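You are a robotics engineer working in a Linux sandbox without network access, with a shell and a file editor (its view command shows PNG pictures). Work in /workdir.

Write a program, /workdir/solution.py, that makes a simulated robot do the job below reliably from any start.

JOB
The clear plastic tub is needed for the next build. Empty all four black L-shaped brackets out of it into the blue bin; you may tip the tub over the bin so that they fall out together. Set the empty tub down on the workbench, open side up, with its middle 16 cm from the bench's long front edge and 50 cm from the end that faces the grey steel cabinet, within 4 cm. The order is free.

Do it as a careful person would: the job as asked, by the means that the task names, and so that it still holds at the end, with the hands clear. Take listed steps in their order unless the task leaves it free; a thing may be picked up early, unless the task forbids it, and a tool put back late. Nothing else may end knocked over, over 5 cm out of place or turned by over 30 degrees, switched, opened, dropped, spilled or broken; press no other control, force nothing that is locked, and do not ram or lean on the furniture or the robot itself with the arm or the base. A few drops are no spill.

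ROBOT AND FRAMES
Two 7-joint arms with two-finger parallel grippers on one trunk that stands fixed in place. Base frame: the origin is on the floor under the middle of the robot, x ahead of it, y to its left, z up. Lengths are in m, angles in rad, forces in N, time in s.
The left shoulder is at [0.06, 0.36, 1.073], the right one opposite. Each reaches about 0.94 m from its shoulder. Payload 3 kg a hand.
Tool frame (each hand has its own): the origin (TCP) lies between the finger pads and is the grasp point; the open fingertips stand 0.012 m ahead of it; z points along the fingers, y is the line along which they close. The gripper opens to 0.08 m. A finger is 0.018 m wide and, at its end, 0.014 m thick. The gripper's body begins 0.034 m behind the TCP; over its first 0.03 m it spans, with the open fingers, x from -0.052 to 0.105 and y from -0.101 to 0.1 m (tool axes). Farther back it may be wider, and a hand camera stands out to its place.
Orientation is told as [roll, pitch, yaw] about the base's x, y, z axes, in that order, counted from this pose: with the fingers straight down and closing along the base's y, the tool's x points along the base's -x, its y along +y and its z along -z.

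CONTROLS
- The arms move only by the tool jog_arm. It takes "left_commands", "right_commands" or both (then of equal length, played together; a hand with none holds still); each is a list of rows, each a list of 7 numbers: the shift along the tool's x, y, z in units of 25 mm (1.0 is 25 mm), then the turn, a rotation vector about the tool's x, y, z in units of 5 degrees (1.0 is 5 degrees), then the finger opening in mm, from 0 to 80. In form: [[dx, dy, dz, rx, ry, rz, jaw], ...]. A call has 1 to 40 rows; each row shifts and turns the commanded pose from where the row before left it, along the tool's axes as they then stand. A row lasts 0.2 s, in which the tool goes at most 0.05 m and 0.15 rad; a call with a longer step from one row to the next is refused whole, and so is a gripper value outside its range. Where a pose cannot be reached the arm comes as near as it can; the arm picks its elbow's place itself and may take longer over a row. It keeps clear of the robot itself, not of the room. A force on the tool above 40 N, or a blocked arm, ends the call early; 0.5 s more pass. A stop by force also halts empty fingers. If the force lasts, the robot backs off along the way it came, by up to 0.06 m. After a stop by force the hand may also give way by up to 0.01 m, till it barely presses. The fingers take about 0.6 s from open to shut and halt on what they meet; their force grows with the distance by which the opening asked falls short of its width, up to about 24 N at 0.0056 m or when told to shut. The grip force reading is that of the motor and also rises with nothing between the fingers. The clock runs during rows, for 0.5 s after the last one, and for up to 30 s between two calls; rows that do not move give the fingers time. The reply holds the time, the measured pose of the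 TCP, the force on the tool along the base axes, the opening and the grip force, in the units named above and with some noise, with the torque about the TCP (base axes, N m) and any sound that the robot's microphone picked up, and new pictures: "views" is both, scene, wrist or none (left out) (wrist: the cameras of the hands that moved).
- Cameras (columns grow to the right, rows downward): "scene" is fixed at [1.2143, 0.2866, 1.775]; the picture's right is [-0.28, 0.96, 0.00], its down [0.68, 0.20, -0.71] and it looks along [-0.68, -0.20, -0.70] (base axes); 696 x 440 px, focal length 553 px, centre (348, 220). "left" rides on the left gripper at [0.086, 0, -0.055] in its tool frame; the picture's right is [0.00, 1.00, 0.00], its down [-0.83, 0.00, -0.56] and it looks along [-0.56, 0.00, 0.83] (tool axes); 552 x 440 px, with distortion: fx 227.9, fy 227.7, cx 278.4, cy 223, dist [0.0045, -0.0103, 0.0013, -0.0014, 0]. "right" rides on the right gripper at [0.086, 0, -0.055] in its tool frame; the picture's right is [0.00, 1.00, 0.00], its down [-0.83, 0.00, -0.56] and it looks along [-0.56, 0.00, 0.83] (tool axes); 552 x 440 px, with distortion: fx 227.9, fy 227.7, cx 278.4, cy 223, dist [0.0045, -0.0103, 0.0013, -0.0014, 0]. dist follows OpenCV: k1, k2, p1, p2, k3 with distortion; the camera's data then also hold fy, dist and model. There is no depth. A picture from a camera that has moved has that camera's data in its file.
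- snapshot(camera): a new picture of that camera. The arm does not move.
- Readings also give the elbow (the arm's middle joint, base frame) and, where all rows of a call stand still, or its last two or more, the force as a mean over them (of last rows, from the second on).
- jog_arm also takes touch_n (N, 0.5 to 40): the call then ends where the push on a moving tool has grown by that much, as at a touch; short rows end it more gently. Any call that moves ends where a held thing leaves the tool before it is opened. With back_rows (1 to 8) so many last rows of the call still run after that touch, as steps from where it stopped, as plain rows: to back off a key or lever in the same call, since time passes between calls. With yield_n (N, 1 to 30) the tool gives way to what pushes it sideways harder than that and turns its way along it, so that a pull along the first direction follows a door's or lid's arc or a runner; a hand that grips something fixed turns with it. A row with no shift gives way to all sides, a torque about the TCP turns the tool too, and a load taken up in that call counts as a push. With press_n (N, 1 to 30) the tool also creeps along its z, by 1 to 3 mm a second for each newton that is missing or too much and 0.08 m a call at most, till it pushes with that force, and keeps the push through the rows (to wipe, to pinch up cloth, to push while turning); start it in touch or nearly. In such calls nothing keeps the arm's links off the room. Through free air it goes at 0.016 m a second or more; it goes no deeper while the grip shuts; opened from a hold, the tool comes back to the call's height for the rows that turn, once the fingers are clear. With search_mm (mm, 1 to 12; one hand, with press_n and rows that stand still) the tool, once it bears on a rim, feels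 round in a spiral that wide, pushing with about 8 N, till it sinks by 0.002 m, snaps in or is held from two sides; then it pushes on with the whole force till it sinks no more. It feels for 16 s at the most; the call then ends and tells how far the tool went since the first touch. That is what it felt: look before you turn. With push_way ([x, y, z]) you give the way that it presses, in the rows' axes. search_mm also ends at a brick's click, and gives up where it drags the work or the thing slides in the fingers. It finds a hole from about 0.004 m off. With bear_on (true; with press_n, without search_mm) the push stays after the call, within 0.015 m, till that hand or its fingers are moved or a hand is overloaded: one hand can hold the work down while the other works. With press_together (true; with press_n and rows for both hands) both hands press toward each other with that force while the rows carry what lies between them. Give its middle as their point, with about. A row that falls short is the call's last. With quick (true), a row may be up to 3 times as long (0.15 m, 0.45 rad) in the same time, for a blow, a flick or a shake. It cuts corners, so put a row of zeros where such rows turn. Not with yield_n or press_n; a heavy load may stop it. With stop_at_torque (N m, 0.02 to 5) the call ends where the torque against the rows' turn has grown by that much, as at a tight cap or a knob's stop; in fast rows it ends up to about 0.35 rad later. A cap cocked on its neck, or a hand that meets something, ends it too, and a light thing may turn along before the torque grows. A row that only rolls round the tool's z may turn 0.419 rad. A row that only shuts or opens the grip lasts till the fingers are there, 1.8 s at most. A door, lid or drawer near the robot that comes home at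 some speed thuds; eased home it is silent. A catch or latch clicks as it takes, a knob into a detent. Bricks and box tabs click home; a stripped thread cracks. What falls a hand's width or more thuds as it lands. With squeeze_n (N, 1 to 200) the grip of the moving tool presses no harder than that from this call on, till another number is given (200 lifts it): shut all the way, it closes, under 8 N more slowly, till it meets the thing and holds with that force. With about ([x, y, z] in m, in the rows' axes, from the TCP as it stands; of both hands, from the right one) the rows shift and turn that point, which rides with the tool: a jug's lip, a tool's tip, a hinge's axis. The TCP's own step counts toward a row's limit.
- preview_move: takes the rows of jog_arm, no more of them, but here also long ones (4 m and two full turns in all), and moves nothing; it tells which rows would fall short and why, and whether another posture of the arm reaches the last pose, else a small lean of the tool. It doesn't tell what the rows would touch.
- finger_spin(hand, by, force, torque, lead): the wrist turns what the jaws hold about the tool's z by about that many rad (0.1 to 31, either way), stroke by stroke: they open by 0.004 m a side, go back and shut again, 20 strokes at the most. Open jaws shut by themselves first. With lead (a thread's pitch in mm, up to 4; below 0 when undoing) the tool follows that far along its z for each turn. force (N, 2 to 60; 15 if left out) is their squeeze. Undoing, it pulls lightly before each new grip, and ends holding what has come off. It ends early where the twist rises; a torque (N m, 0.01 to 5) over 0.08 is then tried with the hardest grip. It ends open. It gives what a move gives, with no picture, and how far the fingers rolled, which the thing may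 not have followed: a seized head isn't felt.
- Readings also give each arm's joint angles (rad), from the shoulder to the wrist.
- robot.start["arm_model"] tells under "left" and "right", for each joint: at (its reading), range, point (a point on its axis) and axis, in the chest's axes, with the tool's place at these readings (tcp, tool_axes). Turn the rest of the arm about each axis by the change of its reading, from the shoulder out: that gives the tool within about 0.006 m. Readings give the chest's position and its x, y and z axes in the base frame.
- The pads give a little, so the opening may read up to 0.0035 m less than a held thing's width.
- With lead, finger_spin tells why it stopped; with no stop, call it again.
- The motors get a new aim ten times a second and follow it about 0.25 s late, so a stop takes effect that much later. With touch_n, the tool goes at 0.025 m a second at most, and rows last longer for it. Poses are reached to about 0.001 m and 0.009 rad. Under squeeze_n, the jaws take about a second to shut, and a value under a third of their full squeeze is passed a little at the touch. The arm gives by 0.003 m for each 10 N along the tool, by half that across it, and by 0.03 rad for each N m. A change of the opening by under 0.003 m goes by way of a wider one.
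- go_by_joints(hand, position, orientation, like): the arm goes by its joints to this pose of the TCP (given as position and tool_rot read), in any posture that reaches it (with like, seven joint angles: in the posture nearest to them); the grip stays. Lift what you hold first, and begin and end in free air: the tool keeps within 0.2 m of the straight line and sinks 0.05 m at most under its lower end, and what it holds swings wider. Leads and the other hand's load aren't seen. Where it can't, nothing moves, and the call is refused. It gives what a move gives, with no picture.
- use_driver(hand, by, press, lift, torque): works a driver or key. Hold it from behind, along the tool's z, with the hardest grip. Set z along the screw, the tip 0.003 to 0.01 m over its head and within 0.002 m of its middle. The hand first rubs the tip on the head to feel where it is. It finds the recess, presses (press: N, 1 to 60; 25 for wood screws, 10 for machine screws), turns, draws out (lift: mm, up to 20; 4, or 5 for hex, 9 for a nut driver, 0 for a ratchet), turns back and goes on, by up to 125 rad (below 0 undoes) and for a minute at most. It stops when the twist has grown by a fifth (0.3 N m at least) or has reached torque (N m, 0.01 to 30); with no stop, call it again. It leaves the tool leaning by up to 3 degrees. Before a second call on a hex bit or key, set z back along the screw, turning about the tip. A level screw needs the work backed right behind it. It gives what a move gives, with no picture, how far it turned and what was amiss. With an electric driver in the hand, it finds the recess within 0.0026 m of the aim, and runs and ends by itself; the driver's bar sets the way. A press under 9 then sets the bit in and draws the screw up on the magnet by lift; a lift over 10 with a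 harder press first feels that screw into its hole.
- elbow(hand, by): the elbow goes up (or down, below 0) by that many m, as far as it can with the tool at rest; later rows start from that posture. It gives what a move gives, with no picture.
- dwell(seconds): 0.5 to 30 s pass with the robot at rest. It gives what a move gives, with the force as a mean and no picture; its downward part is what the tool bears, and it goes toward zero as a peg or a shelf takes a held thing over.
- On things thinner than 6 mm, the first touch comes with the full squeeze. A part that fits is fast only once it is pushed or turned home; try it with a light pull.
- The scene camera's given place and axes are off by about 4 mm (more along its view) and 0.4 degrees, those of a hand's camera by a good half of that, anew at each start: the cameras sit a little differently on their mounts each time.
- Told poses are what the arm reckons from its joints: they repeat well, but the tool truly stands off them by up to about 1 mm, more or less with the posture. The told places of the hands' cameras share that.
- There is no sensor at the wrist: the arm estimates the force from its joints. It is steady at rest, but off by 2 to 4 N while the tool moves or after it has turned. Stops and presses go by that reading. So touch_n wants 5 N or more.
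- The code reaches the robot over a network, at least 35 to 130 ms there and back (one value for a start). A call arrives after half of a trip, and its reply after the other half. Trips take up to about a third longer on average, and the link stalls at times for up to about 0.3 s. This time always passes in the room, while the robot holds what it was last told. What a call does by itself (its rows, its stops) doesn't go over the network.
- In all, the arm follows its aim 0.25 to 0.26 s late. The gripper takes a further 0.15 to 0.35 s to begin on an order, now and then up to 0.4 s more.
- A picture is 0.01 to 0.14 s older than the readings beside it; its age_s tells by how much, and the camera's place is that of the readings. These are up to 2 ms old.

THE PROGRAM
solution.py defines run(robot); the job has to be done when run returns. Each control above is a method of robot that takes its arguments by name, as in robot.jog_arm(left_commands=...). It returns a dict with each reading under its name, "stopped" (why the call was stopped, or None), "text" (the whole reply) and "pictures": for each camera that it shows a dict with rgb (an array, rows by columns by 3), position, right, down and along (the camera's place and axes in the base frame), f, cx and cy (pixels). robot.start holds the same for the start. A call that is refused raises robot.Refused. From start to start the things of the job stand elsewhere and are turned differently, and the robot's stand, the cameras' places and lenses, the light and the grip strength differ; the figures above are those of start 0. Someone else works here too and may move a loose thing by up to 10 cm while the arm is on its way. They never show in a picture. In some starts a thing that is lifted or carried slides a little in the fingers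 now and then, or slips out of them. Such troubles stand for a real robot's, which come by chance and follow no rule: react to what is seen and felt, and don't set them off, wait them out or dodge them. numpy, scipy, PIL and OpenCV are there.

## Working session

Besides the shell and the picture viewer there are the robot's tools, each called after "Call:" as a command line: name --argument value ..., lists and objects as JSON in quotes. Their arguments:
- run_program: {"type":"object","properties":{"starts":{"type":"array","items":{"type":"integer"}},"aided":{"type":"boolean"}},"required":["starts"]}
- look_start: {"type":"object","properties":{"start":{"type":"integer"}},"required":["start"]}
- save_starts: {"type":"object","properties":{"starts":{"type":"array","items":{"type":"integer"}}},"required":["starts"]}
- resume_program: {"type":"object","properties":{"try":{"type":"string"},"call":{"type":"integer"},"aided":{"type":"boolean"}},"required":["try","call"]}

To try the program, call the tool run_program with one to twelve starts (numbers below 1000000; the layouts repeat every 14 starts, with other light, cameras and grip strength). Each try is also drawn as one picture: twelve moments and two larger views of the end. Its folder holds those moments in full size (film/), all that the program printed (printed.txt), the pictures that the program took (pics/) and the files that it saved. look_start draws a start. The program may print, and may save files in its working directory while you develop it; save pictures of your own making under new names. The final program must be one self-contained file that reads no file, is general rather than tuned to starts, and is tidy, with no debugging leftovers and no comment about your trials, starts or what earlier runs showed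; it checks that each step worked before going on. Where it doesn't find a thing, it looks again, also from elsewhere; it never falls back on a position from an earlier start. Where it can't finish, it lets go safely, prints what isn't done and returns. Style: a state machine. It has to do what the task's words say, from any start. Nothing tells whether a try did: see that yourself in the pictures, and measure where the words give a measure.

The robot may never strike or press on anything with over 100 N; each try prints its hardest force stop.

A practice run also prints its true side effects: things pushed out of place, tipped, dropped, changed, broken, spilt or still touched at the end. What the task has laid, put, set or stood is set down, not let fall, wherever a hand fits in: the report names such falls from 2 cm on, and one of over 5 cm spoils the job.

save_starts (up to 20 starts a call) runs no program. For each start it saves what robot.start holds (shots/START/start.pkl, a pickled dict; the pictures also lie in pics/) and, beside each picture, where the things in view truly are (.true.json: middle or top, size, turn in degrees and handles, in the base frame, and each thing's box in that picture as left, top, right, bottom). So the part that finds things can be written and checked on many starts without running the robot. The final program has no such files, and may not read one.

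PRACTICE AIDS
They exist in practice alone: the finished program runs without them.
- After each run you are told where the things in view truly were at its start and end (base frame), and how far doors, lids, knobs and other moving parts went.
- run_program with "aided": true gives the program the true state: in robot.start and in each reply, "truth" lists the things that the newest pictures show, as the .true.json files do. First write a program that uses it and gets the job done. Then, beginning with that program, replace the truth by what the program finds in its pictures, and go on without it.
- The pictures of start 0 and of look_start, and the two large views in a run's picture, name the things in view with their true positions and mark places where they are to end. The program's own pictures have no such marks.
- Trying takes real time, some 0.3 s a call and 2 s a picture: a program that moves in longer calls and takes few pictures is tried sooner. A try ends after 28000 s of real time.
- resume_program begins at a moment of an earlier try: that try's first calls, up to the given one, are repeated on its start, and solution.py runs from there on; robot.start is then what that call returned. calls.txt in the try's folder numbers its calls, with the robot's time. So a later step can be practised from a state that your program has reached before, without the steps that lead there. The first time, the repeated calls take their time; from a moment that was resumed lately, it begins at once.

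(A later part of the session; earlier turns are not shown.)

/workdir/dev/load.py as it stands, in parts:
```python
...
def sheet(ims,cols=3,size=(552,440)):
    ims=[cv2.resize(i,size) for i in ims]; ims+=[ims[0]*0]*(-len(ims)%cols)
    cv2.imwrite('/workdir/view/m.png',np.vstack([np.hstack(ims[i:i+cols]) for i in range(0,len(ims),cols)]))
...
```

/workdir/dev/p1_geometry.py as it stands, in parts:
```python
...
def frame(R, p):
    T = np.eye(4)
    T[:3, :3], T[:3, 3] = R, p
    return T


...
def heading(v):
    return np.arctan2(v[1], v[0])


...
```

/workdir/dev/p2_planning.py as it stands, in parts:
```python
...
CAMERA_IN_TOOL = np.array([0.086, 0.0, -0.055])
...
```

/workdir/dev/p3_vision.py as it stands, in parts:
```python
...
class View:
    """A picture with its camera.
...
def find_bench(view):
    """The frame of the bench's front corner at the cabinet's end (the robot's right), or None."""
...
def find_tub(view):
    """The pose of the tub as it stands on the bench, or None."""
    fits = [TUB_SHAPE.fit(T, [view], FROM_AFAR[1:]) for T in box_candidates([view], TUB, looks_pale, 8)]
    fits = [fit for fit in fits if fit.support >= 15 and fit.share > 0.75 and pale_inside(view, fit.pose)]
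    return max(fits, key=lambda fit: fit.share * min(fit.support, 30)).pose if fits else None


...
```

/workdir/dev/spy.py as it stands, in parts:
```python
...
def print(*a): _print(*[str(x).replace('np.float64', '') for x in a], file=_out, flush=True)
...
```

```bash
cd /workdir; python3 - <<'E'
from PIL import Image
import glob, numpy as np, re
seen={}
for d in glob.glob('runs/*_start*')+glob.glob('shots/*'):
    n=int(re.findall(r'(\d+)$',d)[0])
    if n in seen: continue
    o=[]
    try:
        for c in ('left','right','scene'):
            a=np.array(Image.open(f'{d}/pics/000_{c}.png').convert('RGB')).astype(float)
            t=np.log((a[...,0]+10)/(a[...,2]+10)); l=a.sum(2); lit=l>=np.percentile(l,30)
            w=lit&(t>np.percentile(t[lit],98)-0.15)
            o.append(f"{c[0]} {np.median(a[w],axis=0).astype(int)} clip {(a[w]>=252).mean(0).round(2)}")
    except Exception as e: continue
    seen[n]=o
for n in sorted(seen): print(n,' | '.join(seen[n]))
E
```

```text
0 l [208 164 119] clip [0. 0. 0.] | r [182 142 103] clip [0. 0. 0.] | s [204 159 113] clip [0.02 0.   0.  ]
1 l [158 130  94] clip [0. 0. 0.] | r [181 151 111] clip [0. 0. 0.] | s [215 174 127] clip [0. 0. 0.]
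2 l [187 151 107] clip [0. 0. 0.] | r [166 138 100] clip [0. 0. 0.] | s [177 145 108] clip [0. 0. 0.]
3 l [219 170 119] clip [0. 0. 0.] | r [221 175 123] clip [0. 0. 0.] | s [220 172 121] clip [0. 0. 0.]
4 l [210 157 107] clip [0. 0. 0.] | r [205 156 109] clip [0. 0. 0.] | s [244 187 130] clip [0.27 0.   0.  ]
5 l [220 178 124] clip [0. 0. 0.] | r [193 149  99] clip [0. 0. 0.] | s [215 158 102] clip [0. 0. 0.]
6 l [204 158 108] clip [0. 0. 0.] | r [197 155 108] clip [0. 0. 0.] | s [205 164 113] clip [0. 0. 0.]
7 l [226 181 132] clip [0.06 0.   0.  ] | r [190 152 112] clip [0. 0. 0.] | s [223 180 134] clip [0. 0. 0.]
8 l [200 151 104] clip [0. 0. 0.] | r [164 132  93] clip [0. 0. 0.] | s [179 139  95] clip [0. 0. 0.]
9 l [207 159 106] clip [0. 0. 0.] | r [170 130  88] clip [0. 0. 0.] | s [173 134  90] clip [0. 0. 0.]
10 l [201 158 104] clip [0. 0. 0.] | r [208 161 107] clip [0. 0. 0.] | s [222 170 113] clip [0. 0. 0.]
11 l [220 175 131] clip [0. 0. 0.] | r [197 163 122] clip [0. 0. 0.] | s [217 177 129] clip [0. 0. 0.]
12 l [180 147 106] clip [0. 0. 0.] | r [161 125  88] clip [0. 0. 0.] | s [181 144 102] clip [0. 0. 0.]
13 l [184 143  97] clip [0. 0. 0.] | r [176 137  89] clip [0. 0. 0.] | s [181 148 102] clip [0. 0. 0.]
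14 l [187 131  82] clip [0. 0. 0.] | r [172 128  84] clip [0. 0. 0.] | s [188 141  93] clip [0. 0. 0.]
15 l [201 163 115] clip [0. 0. 0.] | r [178 136  92] clip [0. 0. 0.] | s [181 131  83] clip [0. 0. 0.]
16 l [200 160 117] clip [0. 0. 0.] | r [209 172 126] clip [0. 0. 0.] | s [194 159 115] clip [0. 0. 0.]
17 l [185 148 103] clip [0. 0. 0.] | r [194 156 111] clip [0. 0. 0.] | s [226 183 131] clip [0.08 0.   0.  ]
18 l [193 151 107] clip [0. 0. 0.] | r [165 130  94] clip [0. 0. 0.] | s [212 162 113] clip [0.03 0.   0.  ]
19 l [196 158 118] clip [0. 0. 0.] | r [193 159 120] clip [0. 0. 0.] | s [219 182 140] clip [0. 0. 0.]
20 l [219 176 129] clip [0. 0. 0.] | r [208 172 128] clip [0. 0. 0.] | s [227 181 129] clip [0.13 0.   0.  ]
21 l [206 165 114] clip [0. 0. 0.] | r [183 149 104] clip [0. 0. 0.] | s [204 162 112] clip [0. 0. 0.]
22 l [201 156 115] clip [0. 0. 0.] | r [207 166 126] clip [0. 0. 0.] | s [221 180 136] clip [0. 0. 0.]
23 l [210 162 114] clip [0. 0. 0.] | r [181 147 106] clip [0. 0. 0.] | s [194 152 108] clip [0. 0. 0.]
24 l [242 181 117] clip [0.2 0.  0. ] | r [185 138  88] clip [0. 0. 0.] | s [184 137  87] clip [0. 0. 0.]
25 l [199 157 110] clip [0. 0. 0.] | r [162 135  99] clip [0. 0. 0.] | s [194 162 117] clip [0. 0. 0.]
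26 l [174 141 103] clip [0. 0. 0.] | r [180 145 108] clip [0. 0. 0.] | s [172 147 112] clip [0. 0. 0.]
27 l [172 138  95] clip [0. 0. 0.] | r [163 129  90] clip [0. 0. 0.] | s [166 136  94] clip [0. 0. 0.]
28 l [194 152 105] clip [0. 0. 0.] | r [163 129  88] clip [0. 0. 0.] | s [195 150 100] clip [0. 0. 0.]
29 l [167 141 112] clip [0. 0. 0.] | r [194 161 125] clip [0. 0. 0.] | s [194 161 121] clip [0. 0. 0.]
30 l [199 160 113] clip [0. 0. 0.] | r [187 148 103] clip [0. 0. 0.] | s [205 160 111] clip [0. 0. 0.]
31 l [173 139  97] clip [0. 0. 0.] | r [195 156 110] clip [0. 0. 0.] | s [194 154 106] clip [0. 0. 0.]
32 l [223 166 113] clip [0. 0. 0.] | r [236 172 115] clip [0.1 0.  0. ] | s [226 172 118] clip [0.06 0.   0.  ]
33 l [183 149 108] clip [0. 0. 0.] | r [195 161 117] clip [0. 0. 0.] | s [200 159 113] clip [0. 0. 0.]
34 l [212 164 112] clip [0. 0. 0.] | r [193 155 113] clip [0. 0. 0.] | s [204 161 116] clip [0. 0. 0.]
35 l [201 166 124] clip [0. 0. 0.] | r [213 173 131] clip [0.09 0.   0.  ] | s [219 180 142] clip [0.01 0.   0.  ]
36 l [177 141 100] clip [0. 0. 0.] | r [223 179 128] clip [0.07 0.   0.  ] | s [198 157 112] clip [0. 0. 0.]
37 l [194 159 112] clip [0. 0. 0.] | r [170 140 100] clip [0. 0. 0.] | s [164 134  97] clip [0. 0. 0.]
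38 l [195 147  99] clip [0. 0. 0.] | r [218 169 117] clip [0. 0. 0.] | s [215 162 109] clip [0. 0. 0.]
39 l [176 138  91] clip [0. 0. 0.] | r [182 146 100] clip [0. 0. 0.] | s [189 150 101] clip [0. 0. 0.]
40 l [211 168 121] clip [0. 0. 0.] | r [195 157 115] clip [0. 0. 0.] | s [186 152 111] clip [0. 0. 0.]
41 l [240 191 129] clip [0.25 0.   0.  ] | r [245 194 130] clip [0.29 0.   0.  ] | s [242 192 129] clip [0.19 0.   0.  ]
42 l [194 160 120] clip [0. 0. 0.] | r [183 157 122] clip [0. 0. 0.] | s [179 144 106] clip [0. 0. 0.]
43 l [190 146  95] clip [0. 0. 0.] | r [180 141  97] clip [0. 0. 0.] | s [194 152 104] clip [0. 0. 0.]
44 l [213 169 123] clip [0. 0. 0.] | r [197 159 119] clip [0. 0. 0.] | s [190 154 116] clip [0. 0. 0.]
45 l [231 175 120] clip [0.02 0.   0.  ] | r [195 152 104] clip [0. 0. 0.] | s [218 167 114] clip [0.01 0.   0.  ]
46 l [182 141  95] clip [0. 0. 0.] | r [167 132  90] clip [0. 0. 0.] | s [164 132  93] clip [0. 0. 0.]
47 l [201 157 112] clip [0. 0. 0.] | r [178 137  96] clip [0. 0. 0.] | s [202 155 108] clip [0. 0. 0.]
48 l [229 179 126] clip [0. 0. 0.] | r [231 180 127] clip [0.04 0.   0.  ] | s [232 188 134] clip [0. 0. 0.]
100 l [189 146  98] clip [0. 0. 0.] | r [197 160 108] clip [0. 0. 0.] | s [219 175 122] clip [0.06 0.   0.  ]
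101 l [218 170 121] clip [0. 0. 0.] | r [215 167 119] clip [0.02 0.   0.  ] | s [182 143 102] clip [0. 0. 0.]
102 l [196 154 106] clip [0. 0. 0.] | r [175 146 103] clip [0. 0. 0.] | s [188 153 104] clip [0. 0. 0.]
103 l [199 151 109] clip [0. 0. 0.] | r [205 168 128] clip [0. 0. 0.] | s [229 183 133] clip [0.08 0.   0.  ]
104 l [161 131  93] clip [0. 0. 0.] | r [179 142  99] clip [0. 0. 0.] | s [175 138  95] clip [0. 0. 0.]
105 l [191 154 108] clip [0. 0. 0.] | r [176 137  94] clip [0. 0. 0.] | s [186 147 101] clip [0. 0. 0.]
106 l [213 155 104] clip [0. 0. 0.] | r [208 163 112] clip [0. 0. 0.] | s [190 155 110] clip [0. 0. 0.]
107 l [175 141  98] clip [0. 0. 0.] | r [189 152 107] clip [0. 0. 0.] | s [191 152 106] clip [0. 0. 0.]
108 l [228 179 128] clip [0. 0. 0.] | r [195 150 101] clip [0. 0. 0.] | s [185 147 103] clip [0. 0. 0.]
109 l [200 163 118] clip [0. 0. 0.] | r [208 162 116] clip [0. 0. 0.] | s [174 144 104] clip [0. 0. 0.]
110 l [180 155 121] clip [0. 0. 0.] | r [157 128  95] clip [0. 0. 0.] | s [183 145 106] clip [0. 0. 0.]
111 l [198 160 114] clip [0. 0. 0.] | r [189 148 105] clip [0. 0. 0.] | s [232 179 125] clip [0.04 0.   0.  ]
112 l [192 154 108] clip [0. 0. 0.] | r [205 160 106] clip [0. 0. 0.] | s [206 164 111] clip [0. 0. 0.]
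113 l [253 209 152] clip [0.6 0.  0. ] | r [255 254 187] clip [0.89 0.77 0.  ] | s [223 177 127] clip [0. 0. 0.]
114 l [226 182 134] clip [0. 0. 0.] | r [197 155 109] clip [0. 0. 0.] | s [211 171 121] clip [0. 0. 0.]
115 l [160 124  85] clip [0. 0. 0.] | r [178 144 103] clip [0. 0. 0.] | s [192 143  96] clip [0. 0. 0.]
116 l [201 155 103] clip [0. 0. 0.] | r [163 133  92] clip [0. 0. 0.] | s [174 141  96] clip [0. 0. 0.]
117 l [196 150  99] clip [0. 0. 0.] | r [193 150  99] clip [0. 0. 0.] | s [173 137  95] clip [0. 0. 0.]
118 l [170 134  95] clip [0. 0. 0.] | r [169 137  99] clip [0. 0. 0.] | s [170 136  99] clip [0. 0. 0.]
119 l [173 140 102] clip [0. 0. 0.] | r [209 168 124] clip [0. 0. 0.] | s [202 162 113] clip [0. 0. 0.]
120 l [199 159 117] clip [0. 0. 0.] | r [214 175 127] clip [0.01 0.   0.  ] | s [208 173 129] clip [0.02 0.   0.  ]
121 l [199 156 109] clip [0. 0. 0.] | r [222 180 126] clip [0.09 0.   0.  ] | s [192 152 106] clip [0. 0. 0.]
122 l [173 141 100] clip [0. 0. 0.] | r [167 132  91] clip [0. 0. 0.] | s [188 155 106] clip [0. 0. 0.]
123 l [183 145  99] clip [0. 0. 0.] | r [165 128  86] clip [0. 0. 0.] | s [186 148 101] clip [0. 0. 0.]
```

```bash
cd /workdir/dev; cat data.py; cat > d113.py <<'E'
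exec(open('load.py').read())
from PIL import Image
def pic(d,n):
    p=json.load(open(f'{d}/pics/{n}.json')); p['rgb']=np.array(Image.open(f'{d}/pics/{n}.png').convert('RGB')); return p
def tool_of(p):
    A=np.array([p[k] for k in('right','down','along')]).T; C=np.array([[0,1,0],[-.829,0,-.559],[-.559,0,.829]]).T
    R=Rotation.from_matrix(A@C.T).as_matrix(); return frame(R,np.array(p['position'])-R@CAMERA_IN_TOOL)
def vw(d,n):
    p=pic(d,n); return View(p) if 'scene' in n else View(p,tool_of(p),.08)
if __name__=='__main__':
    d='/workdir/runs/020_start113'; ims=[]
    for n in('005_right','008_right','013_left','014_right','019_right','000_left'):
        v=vw(d,n); B=find_bench(v); T=find_tub(v)
        print(n,None if B is None else (B[:2,3].round(3),np.degrees(heading(B[:3,0])).round(1)),None if T is None else T[:2,3].round(3))
        ims.append(cv2.applyColorMap(np.clip((v.warm+.5)*128,0,255).astype(np.uint8),cv2.COLORMAP_JET))
    sheet(ims)
E
python3 d113.py
```

```text
import pickle,glob,re
def logs(pat='/workdir/runs/00[78]_*'):
    for d in sorted(glob.glob(pat)):
        try: yield d.split('/')[-1], pickle.load(open(d+'/log.pkl','rb'))
        except FileNotFoundError: pass
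005_right None None
008_right (array([ 0.366, -0.8  ]), np.float64(-0.2)) None
013_left (array([0.593, 0.086]), np.float64(-0.1)) [0.763 0.314]
014_right (array([ 0.532, -0.773]), np.float64(-3.3)) [1.128 0.444]
019_right None None
000_left None [0.763 0.309]
```

View /workdir/view/m.png

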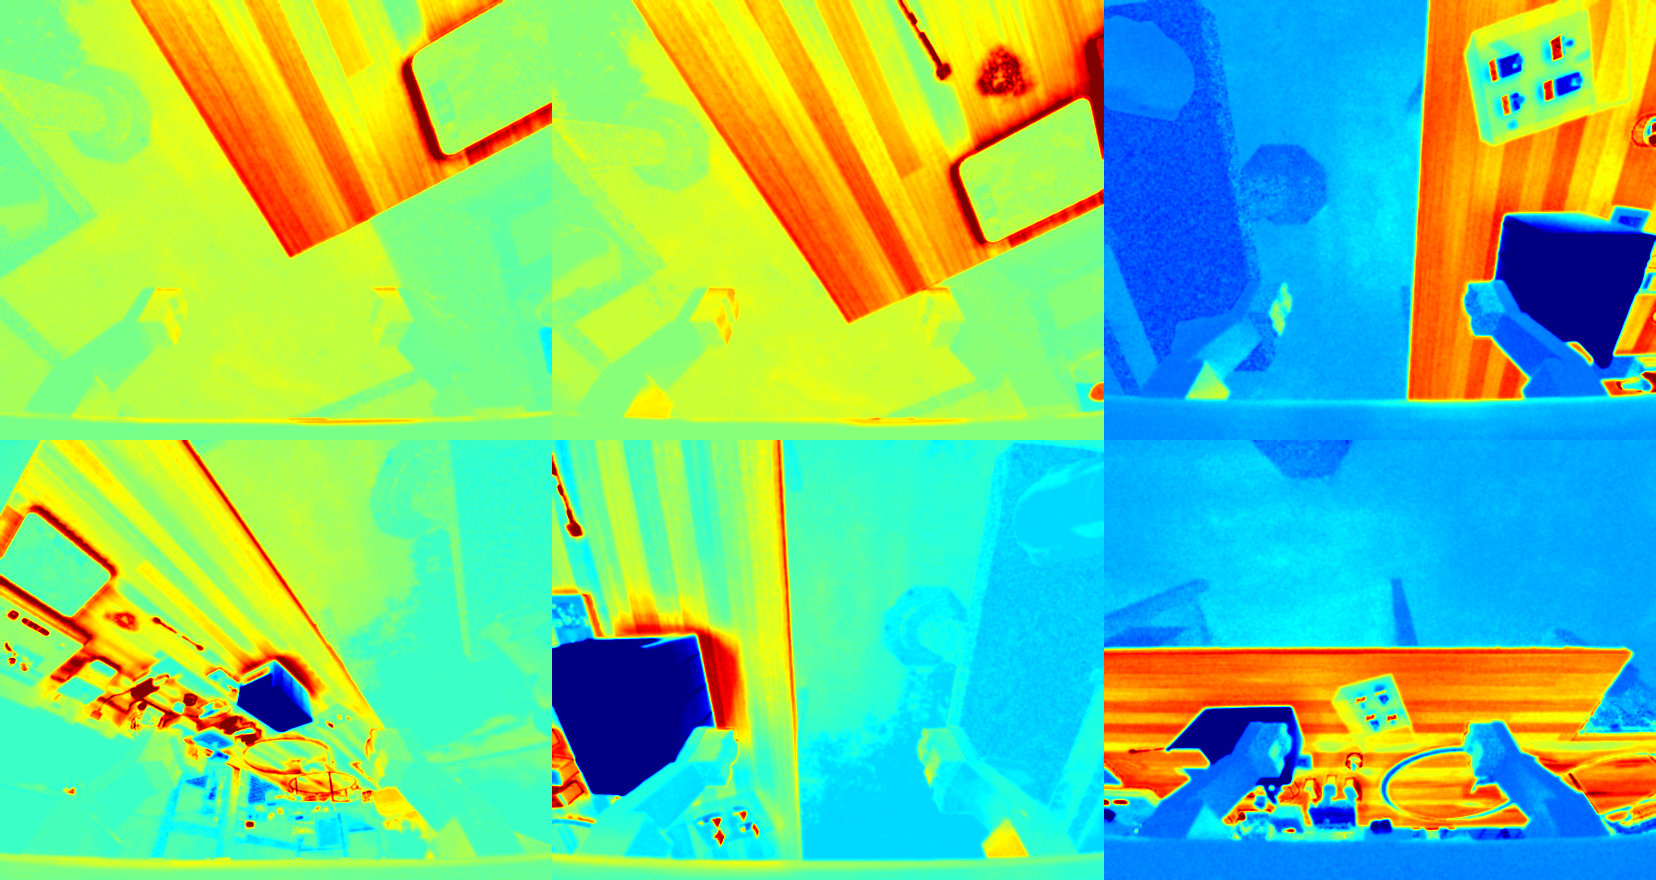

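Call:
save_starts --starts '[113,500,501,502,503,504,505,506,507,508,509,510,511,512,513,514,515,516,517,518]'

```text
shots/113: start.pkl, pics/000_scene.true.json, pics/000_right.true.json, pics/000_left.true.json
shots/500: start.pkl, pics/000_scene.true.json, pics/000_right.true.json, pics/000_left.true.json
shots/501: start.pkl, pics/000_scene.true.json, pics/000_right.true.json, pics/000_left.true.json
shots/502: start.pkl, pics/000_scene.true.json, pics/000_right.true.json, pics/000_left.true.json
shots/503: start.pkl, pics/000_scene.true.json, pics/000_right.true.json, pics/000_left.true.json
shots/504: start.pkl, pics/000_scene.true.json, pics/000_right.true.json, pics/000_left.true.json
shots/505: start.pkl, pics/000_scene.true.json, pics/000_right.true.json, pics/000_left.true.json
shots/506: start.pkl, pics/000_scene.true.json, pics/000_right.true.json, pics/000_left.true.json
shots/507: start.pkl, pics/000_scene.true.json, pics/000_right.true.json, pics/000_left.true.json
shots/508: start.pkl, pics/000_scene.true.json, pics/000_right.true.json, pics/000_left.true.json
shots/509: start.pkl, pics/000_scene.true.json, pics/000_right.true.json, pics/000_left.true.json
shots/510: start.pkl, pics/000_scene.true.json, pics/000_right.true.json, pics/000_left.true.json
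shots/511: start.pkl, pics/000_scene.true.json, pics/000_right.true.json, pics/000_left.true.json
shots/512: start.pkl, pics/000_scene.true.json, pics/000_right.true.json, pics/000_left.true.json
shots/513: start.pkl, pics/000_scene.true.json, pics/000_right.true.json, pics/000_left.true.json
shots/514: start.pkl, pics/000_scene.true.json, pics/000_right.true.json, pics/000_left.true.json
shots/515: start.pkl, pics/000_scene.true.json, pics/000_right.true.json, pics/000_left.true.json
shots/516: start.pkl, pics/000_scene.true.json, pics/000_right.true.json, pics/000_left.true.json
shots/517: start.pkl, pics/000_scene.true.json, pics/000_right.true.json, pics/000_left.true.json
shots/518: start.pkl, pics/000_scene.true.json, pics/000_right.true.json, pics/000_left.true.json
```

Call:
save_starts --starts '[519,520,521,522,523,524,525,526,527,528,529,530,531,532,533,534,535,536,537,538]'

```text
shots/519: start.pkl, pics/000_scene.true.json, pics/000_right.true.json, pics/000_left.true.json
shots/520: start.pkl, pics/000_scene.true.json, pics/000_right.true.json, pics/000_left.true.json
shots/521: start.pkl, pics/000_scene.true.json, pics/000_right.true.json, pics/000_left.true.json
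shots/522: start.pkl, pics/000_scene.true.json, pics/000_right.true.json, pics/000_left.true.json
shots/523: start.pkl, pics/000_scene.true.json, pics/000_right.true.json, pics/000_left.true.json
shots/524: start.pkl, pics/000_scene.true.json, pics/000_right.true.json, pics/000_left.true.json
shots/525: start.pkl, pics/000_scene.true.json, pics/000_right.true.json, pics/000_left.true.json
shots/526: start.pkl, pics/000_scene.true.json, pics/000_right.true.json, pics/000_left.true.json
shots/527: start.pkl, pics/000_scene.true.json, pics/000_right.true.json, pics/000_left.true.json
shots/528: start.pkl, pics/000_scene.true.json, pics/000_right.true.json, pics/000_left.true.json
shots/529: start.pkl, pics/000_scene.true.json, pics/000_right.true.json, pics/000_left.true.json
shots/530: start.pkl, pics/000_scene.true.json, pics/000_right.true.json, pics/000_left.true.json
shots/531: start.pkl, pics/000_scene.true.json, pics/000_right.true.json, pics/000_left.true.json
shots/532: start.pkl, pics/000_scene.true.json, pics/000_right.true.json, pics/000_left.true.json
shots/533: start.pkl, pics/000_scene.true.json, pics/000_right.true.json, pics/000_left.true.json
shots/534: start.pkl, pics/000_scene.true.json, pics/000_right.true.json, pics/000_left.true.json
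shots/535: start.pkl, pics/000_scene.true.json, pics/000_right.true.json, pics/000_left.true.json
shots/536: start.pkl, pics/000_scene.true.json, pics/000_right.true.json, pics/000_left.true.json
shots/537: start.pkl, pics/000_scene.true.json, pics/000_right.true.json, pics/000_left.true.json
shots/538: start.pkl, pics/000_scene.true.json, pics/000_right.true.json, pics/000_left.true.json
```

Call:
save_starts --starts '[539,540,541,542,543,544,545,546,547,548,549,550,551,552,553,554,555,556,557,558]'

```text
shots/539: start.pkl, pics/000_scene.true.json, pics/000_right.true.json, pics/000_left.true.json
shots/540: start.pkl, pics/000_scene.true.json, pics/000_right.true.json, pics/000_left.true.json
shots/541: start.pkl, pics/000_scene.true.json, pics/000_right.true.json, pics/000_left.true.json
shots/542: start.pkl, pics/000_scene.true.json, pics/000_right.true.json, pics/000_left.true.json
shots/543: start.pkl, pics/000_scene.true.json, pics/000_right.true.json, pics/000_left.true.json
shots/544: start.pkl, pics/000_scene.true.json, pics/000_right.true.json, pics/000_left.true.json
shots/545: start.pkl, pics/000_scene.true.json, pics/000_right.true.json, pics/000_left.true.json
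shots/546: start.pkl, pics/000_scene.true.json, pics/000_right.true.json, pics/000_left.true.json
shots/547: start.pkl, pics/000_scene.true.json, pics/000_right.true.json, pics/000_left.true.json
shots/548: start.pkl, pics/000_scene.true.json, pics/000_right.true.json, pics/000_left.true.json
shots/549: start.pkl, pics/000_scene.true.json, pics/000_right.true.json, pics/000_left.true.json
shots/550: start.pkl, pics/000_scene.true.json, pics/000_right.true.json, pics/000_left.true.json
shots/551: start.pkl, pics/000_scene.true.json, pics/000_right.true.json, pics/000_left.true.json
shots/552: start.pkl, pics/000_scene.true.json, pics/000_right.true.json, pics/000_left.true.json
shots/553: start.pkl, pics/000_scene.true.json, pics/000_right.true.json, pics/000_left.true.json
shots/554: start.pkl, pics/000_scene.true.json, pics/000_right.true.json, pics/000_left.true.json
shots/555: start.pkl, pics/000_scene.true.json, pics/000_right.true.json, pics/000_left.true.json
shots/556: start.pkl, pics/000_scene.true.json, pics/000_right.true.json, pics/000_left.true.json
shots/557: start.pkl, pics/000_scene.true.json, pics/000_right.true.json, pics/000_left.true.json
shots/558: start.pkl, pics/000_scene.true.json, pics/000_right.true.json, pics/000_left.true.json
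```

Call:
save_starts --starts '[559,560,561,562,563,564,565,566,567,568,569,570,571,572,573,574,575,576,577,578]'

```text
shots/559: start.pkl, pics/000_scene.true.json, pics/000_right.true.json, pics/000_left.true.json
shots/560: start.pkl, pics/000_scene.true.json, pics/000_right.true.json, pics/000_left.true.json
shots/561: start.pkl, pics/000_scene.true.json, pics/000_right.true.json, pics/000_left.true.json
shots/562: start.pkl, pics/000_scene.true.json, pics/000_right.true.json, pics/000_left.true.json
shots/563: start.pkl, pics/000_scene.true.json, pics/000_right.true.json, pics/000_left.true.json
shots/564: start.pkl, pics/000_scene.true.json, pics/000_right.true.json, pics/000_left.true.json
shots/565: start.pkl, pics/000_scene.true.json, pics/000_right.true.json, pics/000_left.true.json
shots/566: start.pkl, pics/000_scene.true.json, pics/000_right.true.json, pics/000_left.true.json
shots/567: start.pkl, pics/000_scene.true.json, pics/000_right.true.json, pics/000_left.true.json
shots/568: start.pkl, pics/000_scene.true.json, pics/000_right.true.json, pics/000_left.true.json
shots/569: start.pkl, pics/000_scene.true.json, pics/000_right.true.json, pics/000_left.true.json
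shots/570: start.pkl, pics/000_scene.true.json, pics/000_right.true.json, pics/000_left.true.json
shots/571: start.pkl, pics/000_scene.true.json, pics/000_right.true.json, pics/000_left.true.json
shots/572: start.pkl, pics/000_scene.true.json, pics/000_right.true.json, pics/000_left.true.json
shots/573: start.pkl, pics/000_scene.true.json, pics/000_right.true.json, pics/000_left.true.json
shots/574: start.pkl, pics/000_scene.true.json, pics/000_right.true.json, pics/000_left.true.json
shots/575: start.pkl, pics/000_scene.true.json, pics/000_right.true.json, pics/000_left.true.json
shots/576: start.pkl, pics/000_scene.true.json, pics/000_right.true.json, pics/000_left.true.json
shots/577: start.pkl, pics/000_scene.true.json, pics/000_right.true.json, pics/000_left.true.json
shots/578: start.pkl, pics/000_scene.true.json, pics/000_right.true.json, pics/000_left.true.json
```

Call:
save_starts --starts '[579,580,581,582,583,584,585,586,587,588,589,590,591,592,593,594,595,596,597,598]'

```text
shots/579: start.pkl, pics/000_scene.true.json, pics/000_right.true.json, pics/000_left.true.json
shots/580: start.pkl, pics/000_scene.true.json, pics/000_right.true.json, pics/000_left.true.json
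shots/581: start.pkl, pics/000_scene.true.json, pics/000_right.true.json, pics/000_left.true.json
shots/582: start.pkl, pics/000_scene.true.json, pics/000_right.true.json, pics/000_left.true.json
shots/583: start.pkl, pics/000_scene.true.json, pics/000_right.true.json, pics/000_left.true.json
shots/584: start.pkl, pics/000_scene.true.json, pics/000_right.true.json, pics/000_left.true.json
shots/585: start.pkl, pics/000_scene.true.json, pics/000_right.true.json, pics/000_left.true.json
shots/586: start.pkl, pics/000_scene.true.json, pics/000_right.true.json, pics/000_left.true.json
shots/587: start.pkl, pics/000_scene.true.json, pics/000_right.true.json, pics/000_left.true.json
shots/588: start.pkl, pics/000_scene.true.json, pics/000_right.true.json, pics/000_left.true.json
shots/589: start.pkl, pics/000_scene.true.json, pics/000_right.true.json, pics/000_left.true.json
shots/590: start.pkl, pics/000_scene.true.json, pics/000_right.true.json, pics/000_left.true.json
shots/591: start.pkl, pics/000_scene.true.json, pics/000_right.true.json, pics/000_left.true.json
shots/592: start.pkl, pics/000_scene.true.json, pics/000_right.true.json, pics/000_left.true.json
shots/593: start.pkl, pics/000_scene.true.json, pics/000_right.true.json, pics/000_left.true.json
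shots/594: start.pkl, pics/000_scene.true.json, pics/000_right.true.json, pics/000_left.true.json
shots/595: start.pkl, pics/000_scene.true.json, pics/000_right.true.json, pics/000_left.true.json
shots/596: start.pkl, pics/000_scene.true.json, pics/000_right.true.json, pics/000_left.true.json
shots/597: start.pkl, pics/000_scene.true.json, pics/000_right.true.json, pics/000_left.true.json
shots/598: start.pkl, pics/000_scene.true.json, pics/000_right.true.json, pics/000_left.true.json
```

Call:
save_starts --starts '[599,600,601,602,603,604,605,606,607,608,609,610,611,612,613,614,615,616,617,618]'

```text
shots/599: start.pkl, pics/000_scene.true.json, pics/000_right.true.json, pics/000_left.true.json
shots/600: start.pkl, pics/000_scene.true.json, pics/000_right.true.json, pics/000_left.true.json
shots/601: start.pkl, pics/000_scene.true.json, pics/000_right.true.json, pics/000_left.true.json
shots/602: start.pkl, pics/000_scene.true.json, pics/000_right.true.json, pics/000_left.true.json
shots/603: start.pkl, pics/000_scene.true.json, pics/000_right.true.json, pics/000_left.true.json
shots/604: start.pkl, pics/000_scene.true.json, pics/000_right.true.json, pics/000_left.true.json
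shots/605: start.pkl, pics/000_scene.true.json, pics/000_right.true.json, pics/000_left.true.json
shots/606: start.pkl, pics/000_scene.true.json, pics/000_right.true.json, pics/000_left.true.json
shots/607: start.pkl, pics/000_scene.true.json, pics/000_right.true.json, pics/000_left.true.json
shots/608: start.pkl, pics/000_scene.true.json, pics/000_right.true.json, pics/000_left.true.json
shots/609: start.pkl, pics/000_scene.true.json, pics/000_right.true.json, pics/000_left.true.json
shots/610: start.pkl, pics/000_scene.true.json, pics/000_right.true.json, pics/000_left.true.json
shots/611: start.pkl, pics/000_scene.true.json, pics/000_right.true.json, pics/000_left.true.json
shots/612: start.pkl, pics/000_scene.true.json, pics/000_right.true.json, pics/000_left.true.json
shots/613: start.pkl, pics/000_scene.true.json, pics/000_right.true.json, pics/000_left.true.json
shots/614: start.pkl, pics/000_scene.true.json, pics/000_right.true.json, pics/000_left.true.json
shots/615: start.pkl, pics/000_scene.true.json, pics/000_right.true.json, pics/000_left.true.json
shots/616: start.pkl, pics/000_scene.true.json, pics/000_right.true.json, pics/000_left.true.json
shots/617: start.pkl, pics/000_scene.true.json, pics/000_right.true.json, pics/000_left.true.json
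shots/618: start.pkl, pics/000_scene.true.json, pics/000_right.true.json, pics/000_left.true.json
```

```bash
cd /workdir; cat > dev/expo.py <<'E'
from PIL import Image
import glob, numpy as np, re, cv2
rows=[];seen=set()
for d in glob.glob('/workdir/shots/*')+glob.glob('/workdir/runs/*_start*'):
    n=int(re.findall(r'(\d+)$',d)[0])
    if n in seen: continue
    try:
        for c in ('left','right','scene'):
            a=np.array(Image.open(f'{d}/pics/000_{c}.png').convert('RGB')).astype(float)
            t=np.log((a[...,0]+10)/(a[...,2]+10)); l=a.sum(2); lit=l>=np.percentile(l,30)
            w=lit&(t>np.percentile(t[lit],98)-0.15); m=np.median(a[w],axis=0)
            g=np.median(a[-25:-5,200:350].reshape(-1,3),axis=0) if c!='scene' else np.median(a[60:100,350:450].reshape(-1,3),axis=0)
            noise=np.median(np.abs(a[...,1]-cv2.GaussianBlur(a[...,1],(0,0),1))[-25:-5,200:350])
            rows.append((n,c[0],*m.astype(int),round((a[w][:,0]>=252).mean(),2),round(np.log(m[0]/m[2]),2),*g.astype(int),round(noise,1)))
        seen.add(n)
    except Exception as e: continue
print(len(seen))
f=lambda r:' '.join(str(x) for x in r)
for name,k in(('blue',4),('tint',6),('noise',10)):
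    s=sorted([r for r in rows if r[1]!='s' or name!='noise'],key=lambda r:r[k]); print(name,'low',[f(r) for r in s[:5]]); print(name,'high',[f(r) for r in s[-(14 if name=='blue' else 5):]])
E
python3 dev/expo.py
```

```text
192
blue low ['534 r 156 115 74 0.0 0.75 102 92 82 0.6', '617 r 151 118 77 0.0 0.67 73 72 69 0.5', '599 r 144 112 77 0.0 0.63 88 87 87 0.5', '564 s 155 117 78 0.0 0.69 101 96 94 1.6', '519 s 157 117 79 0.0 0.69 96 90 88 1.4']
blue high ['22 s 221 180 136 0.0 0.49 174 178 188 1.6', '521 s 221 181 139 0.02 0.46 195 196 204 1.6', '561 r 241 187 139 0.19 0.55 164 157 162 1.9', '521 l 239 187 140 0.22 0.53 127 127 133 0.4', '19 s 219 182 140 0.0 0.45 157 166 180 1.6', '574 s 230 189 140 0.11 0.5 213 218 221 2.4', '35 s 219 180 142 0.01 0.43 191 198 218 1.9', '551 s 237 193 143 0.21 0.51 166 169 175 1.4', '618 l 240 198 143 0.29 0.52 169 169 164 1.4', '610 r 254 211 143 0.7 0.57 215 217 209 3.2', '557 l 245 198 149 0.36 0.5 136 140 148 1.2', '521 r 228 190 151 0.12 0.41 119 125 138 0.6', '113 l 253 209 152 0.6 0.51 145 150 153 0.9', '113 r 255 254 187 0.89 0.31 217 219 204 0.9']
tint low ['113 r 255 254 187 0.89 0.31 217 219 204 0.9', '596 r 172 155 122 0.0 0.34 90 103 117 0.4', '533 l 162 148 112 0.0 0.37 83 98 106 0.5', '29 l 167 141 112 0.0 0.4 93 101 113 1.0', '110 l 180 155 121 0.0 0.4 97 107 119 0.8']
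tint high ['559 r 183 134 86 0.0 0.76 97 89 82 0.8', '15 s 181 131 83 0.0 0.78 106 96 89 1.6', '617 s 191 141 87 0.0 0.79 96 88 78 1.6', '525 r 179 128 81 0.0 0.79 103 92 83 0.6', '14 l 187 131 82 0.0 0.82 165 146 133 1.0']
noise low ['552 l 182 147 104 0.0 0.56 89 93 94 0.3', '615 l 192 150 103 0.0 0.62 108 107 105 0.3', '555 l 185 150 103 0.0 0.59 101 104 104 0.4', '609 r 189 151 108 0.0 0.56 111 113 115 0.4', '552 r 183 139 92 0.0 0.69 94 91 86 0.4']
noise high ['528 l 240 191 131 0.12 0.61 144 139 132 2.1', '533 r 183 147 101 0.0 0.59 102 102 100 2.1', '531 l 183 146 110 0.0 0.51 147 146 155 2.2', '610 r 254 211 143 0.7 0.57 215 217 209 3.2', '5 r 193 149 99 0.0 0.67 146 143 137 3.3']
```

```bash
cd /workdir/dev; python3 - <<'E'
exec(open('d113.py').read().split("if __name__")[0])
ims=[];w=[]
for n,c in((610,'right'),(557,'left'),(596,'right'),(113,'right')):
    ims.append(pic(f'/workdir/shots/{n}',f'000_{c}')['rgb'][...,::-1]); v=vw(f'/workdir/shots/{n}',f'000_{c}')
    w.append(cv2.applyColorMap(np.clip((v.warm+.5)*128,0,255).astype(np.uint8),cv2.COLORMAP_JET))
sheet(ims+w,4,(460,366))
E
```

```text
(no output)
```

View /workdir/view/m.png

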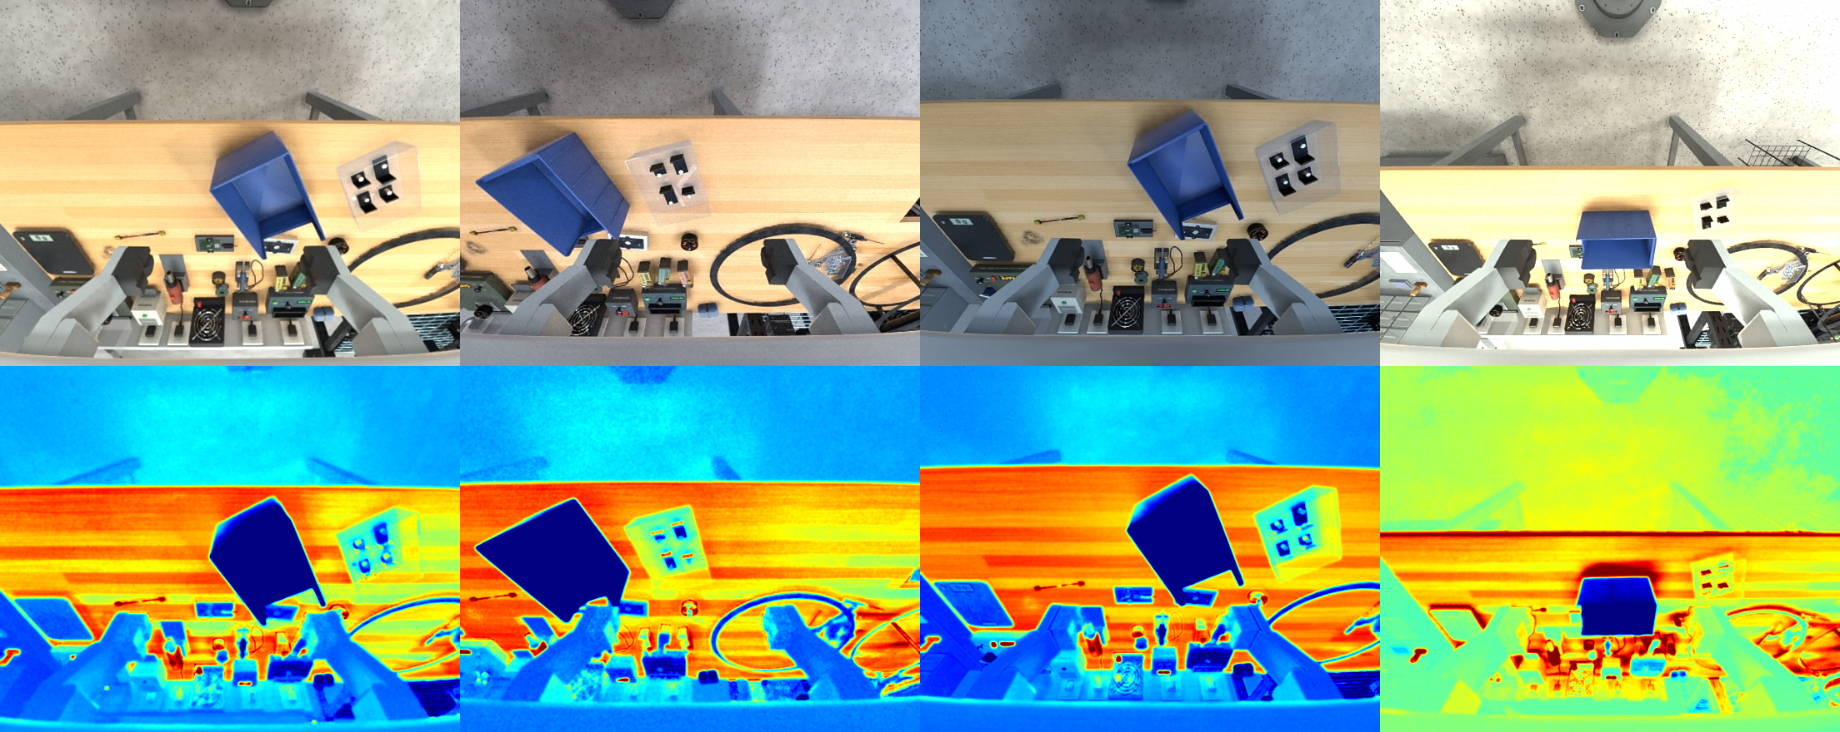

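```bash
cd /workdir/dev; python3 - <<'E'
from PIL import Image
import glob, numpy as np
for d in('020_start113','020_start114','019_start108'):
  for c in('right','left'):
    o=[]
    for f in sorted(glob.glob(f'/workdir/runs/{d}/pics/*_{c}.png'))[:14]:
        a=np.array(Image.open(f).convert('RGB')).astype(float)
        t=np.log((a[...,0]+10)/(a[...,2]+10)); l=a.sum(2); lit=l>=np.percentile(l,30)
        w=lit&(t>np.percentile(t[lit],98)-0.15)
        o.append(f"{f[-13:-9].strip('/_')}:m{a.mean():.0f} md{np.median(a[...,1]):.0f} wB{np.median(a[w][:,2]):.0f} w{w.mean():.2f}")
    print(d,c,' | '.join(o))
E
```

```text
020_start113 right 000:m197 md222 wB187 w0.09 | 005:m192 md228 wB191 w0.13 | 008:m206 md252 wB195 w0.17 | 014:m190 md218 wB181 w0.05 | 019:m184 md217 wB156 w0.04 | 028:m179 md198 wB172 w0.06 | 034:m193 md224 wB187 w0.06 | 040:m190 md218 wB184 w0.06 | 046:m185 md209 wB179 w0.06 | 052:m182 md203 wB175 w0.06 | 058:m190 md218 wB183 w0.06 | 064:m193 md224 wB186 w0.06 | 070:m189 md216 wB183 w0.06 | 076:m186 md211 wB180 w0.06
020_start113 left 000:m150 md154 wB152 w0.19 | 013:m135 md149 wB136 w0.18 | 020:m139 md151 wB140 w0.23 | 027:m175 md203 wB155 w0.24 | 033:m162 md186 wB145 w0.29 | 039:m151 md174 wB135 w0.29 | 045:m166 md192 wB148 w0.28 | 051:m156 md179 wB139 w0.29 | 057:m166 md191 wB148 w0.28 | 063:m159 md183 wB142 w0.29 | 069:m154 md177 wB137 w0.29 | 075:m169 md193 wB150 w0.29 | 081:m159 md182 wB143 w0.32
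020_start114 right 000:m115 md114 wB109 w0.26 | 005:m111 md115 wB105 w0.26 | 011:m105 md110 wB105 w0.24 | 014:m123 md129 wB123 w0.24 | 032:m116 md121 wB114 w0.23 | 037:m117 md125 wB115 w0.23 | 074:m119 md136 wB107 w0.27 | 078:m124 md143 wB112 w0.29
020_start114 left 000:m137 md142 wB134 w0.26 | 010:m133 md156 wB127 w0.26 | 016:m138 md163 wB131 w0.29 | 019:m145 md157 wB117 w0.38 | 021:m144 md153 wB113 w0.43 | 023:m156 md166 wB124 w0.43 | 026:m131 md153 wB120 w0.26 | 030:m137 md161 wB135 w0.27 | 047:m152 md169 wB132 w0.34 | 052:m145 md164 wB137 w0.29 | 054:m137 md151 wB120 w0.21 | 057:m152 md160 wB118 w0.18 | 059:m138 md146 wB107 w0.18 | 069:m135 md154 wB125 w0.33
019_start108 right 000:m113 md117 wB101 w0.28 | 005:m107 md111 wB98 w0.24 | 011:m106 md110 wB101 w0.23 | 016:m119 md139 wB102 w0.33 | 021:m110 md116 wB105 w0.23 | 039:m111 md116 wB106 w0.23 | 044:m116 md120 wB111 w0.23 | 060:m128 md143 wB112 w0.24 | 062:m131 md143 wB107 w0.19 | 064:m136 md142 wB96 w0.15 | 067:m126 md133 wB88 w0.15 | 077:m117 md132 wB105 w0.28 | 087:m108 md122 wB95 w0.31
019_start108 left 000:m132 md133 wB128 w0.20 | 010:m126 md148 wB110 w0.26 | 017:m135 md141 wB130 w0.23 | 023:m122 md127 wB120 w0.24 | 026:m123 md130 wB111 w0.13 | 028:m108 md115 wB94 w0.09 | 030:m119 md127 wB103 w0.09 | 033:m126 md133 wB124 w0.16 | 036:m120 md123 wB120 w0.22 | 054:m119 md131 wB117 w0.19 | 082:m133 md151 wB116 w0.32 | 088:m131 md137 wB126 w0.25
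```

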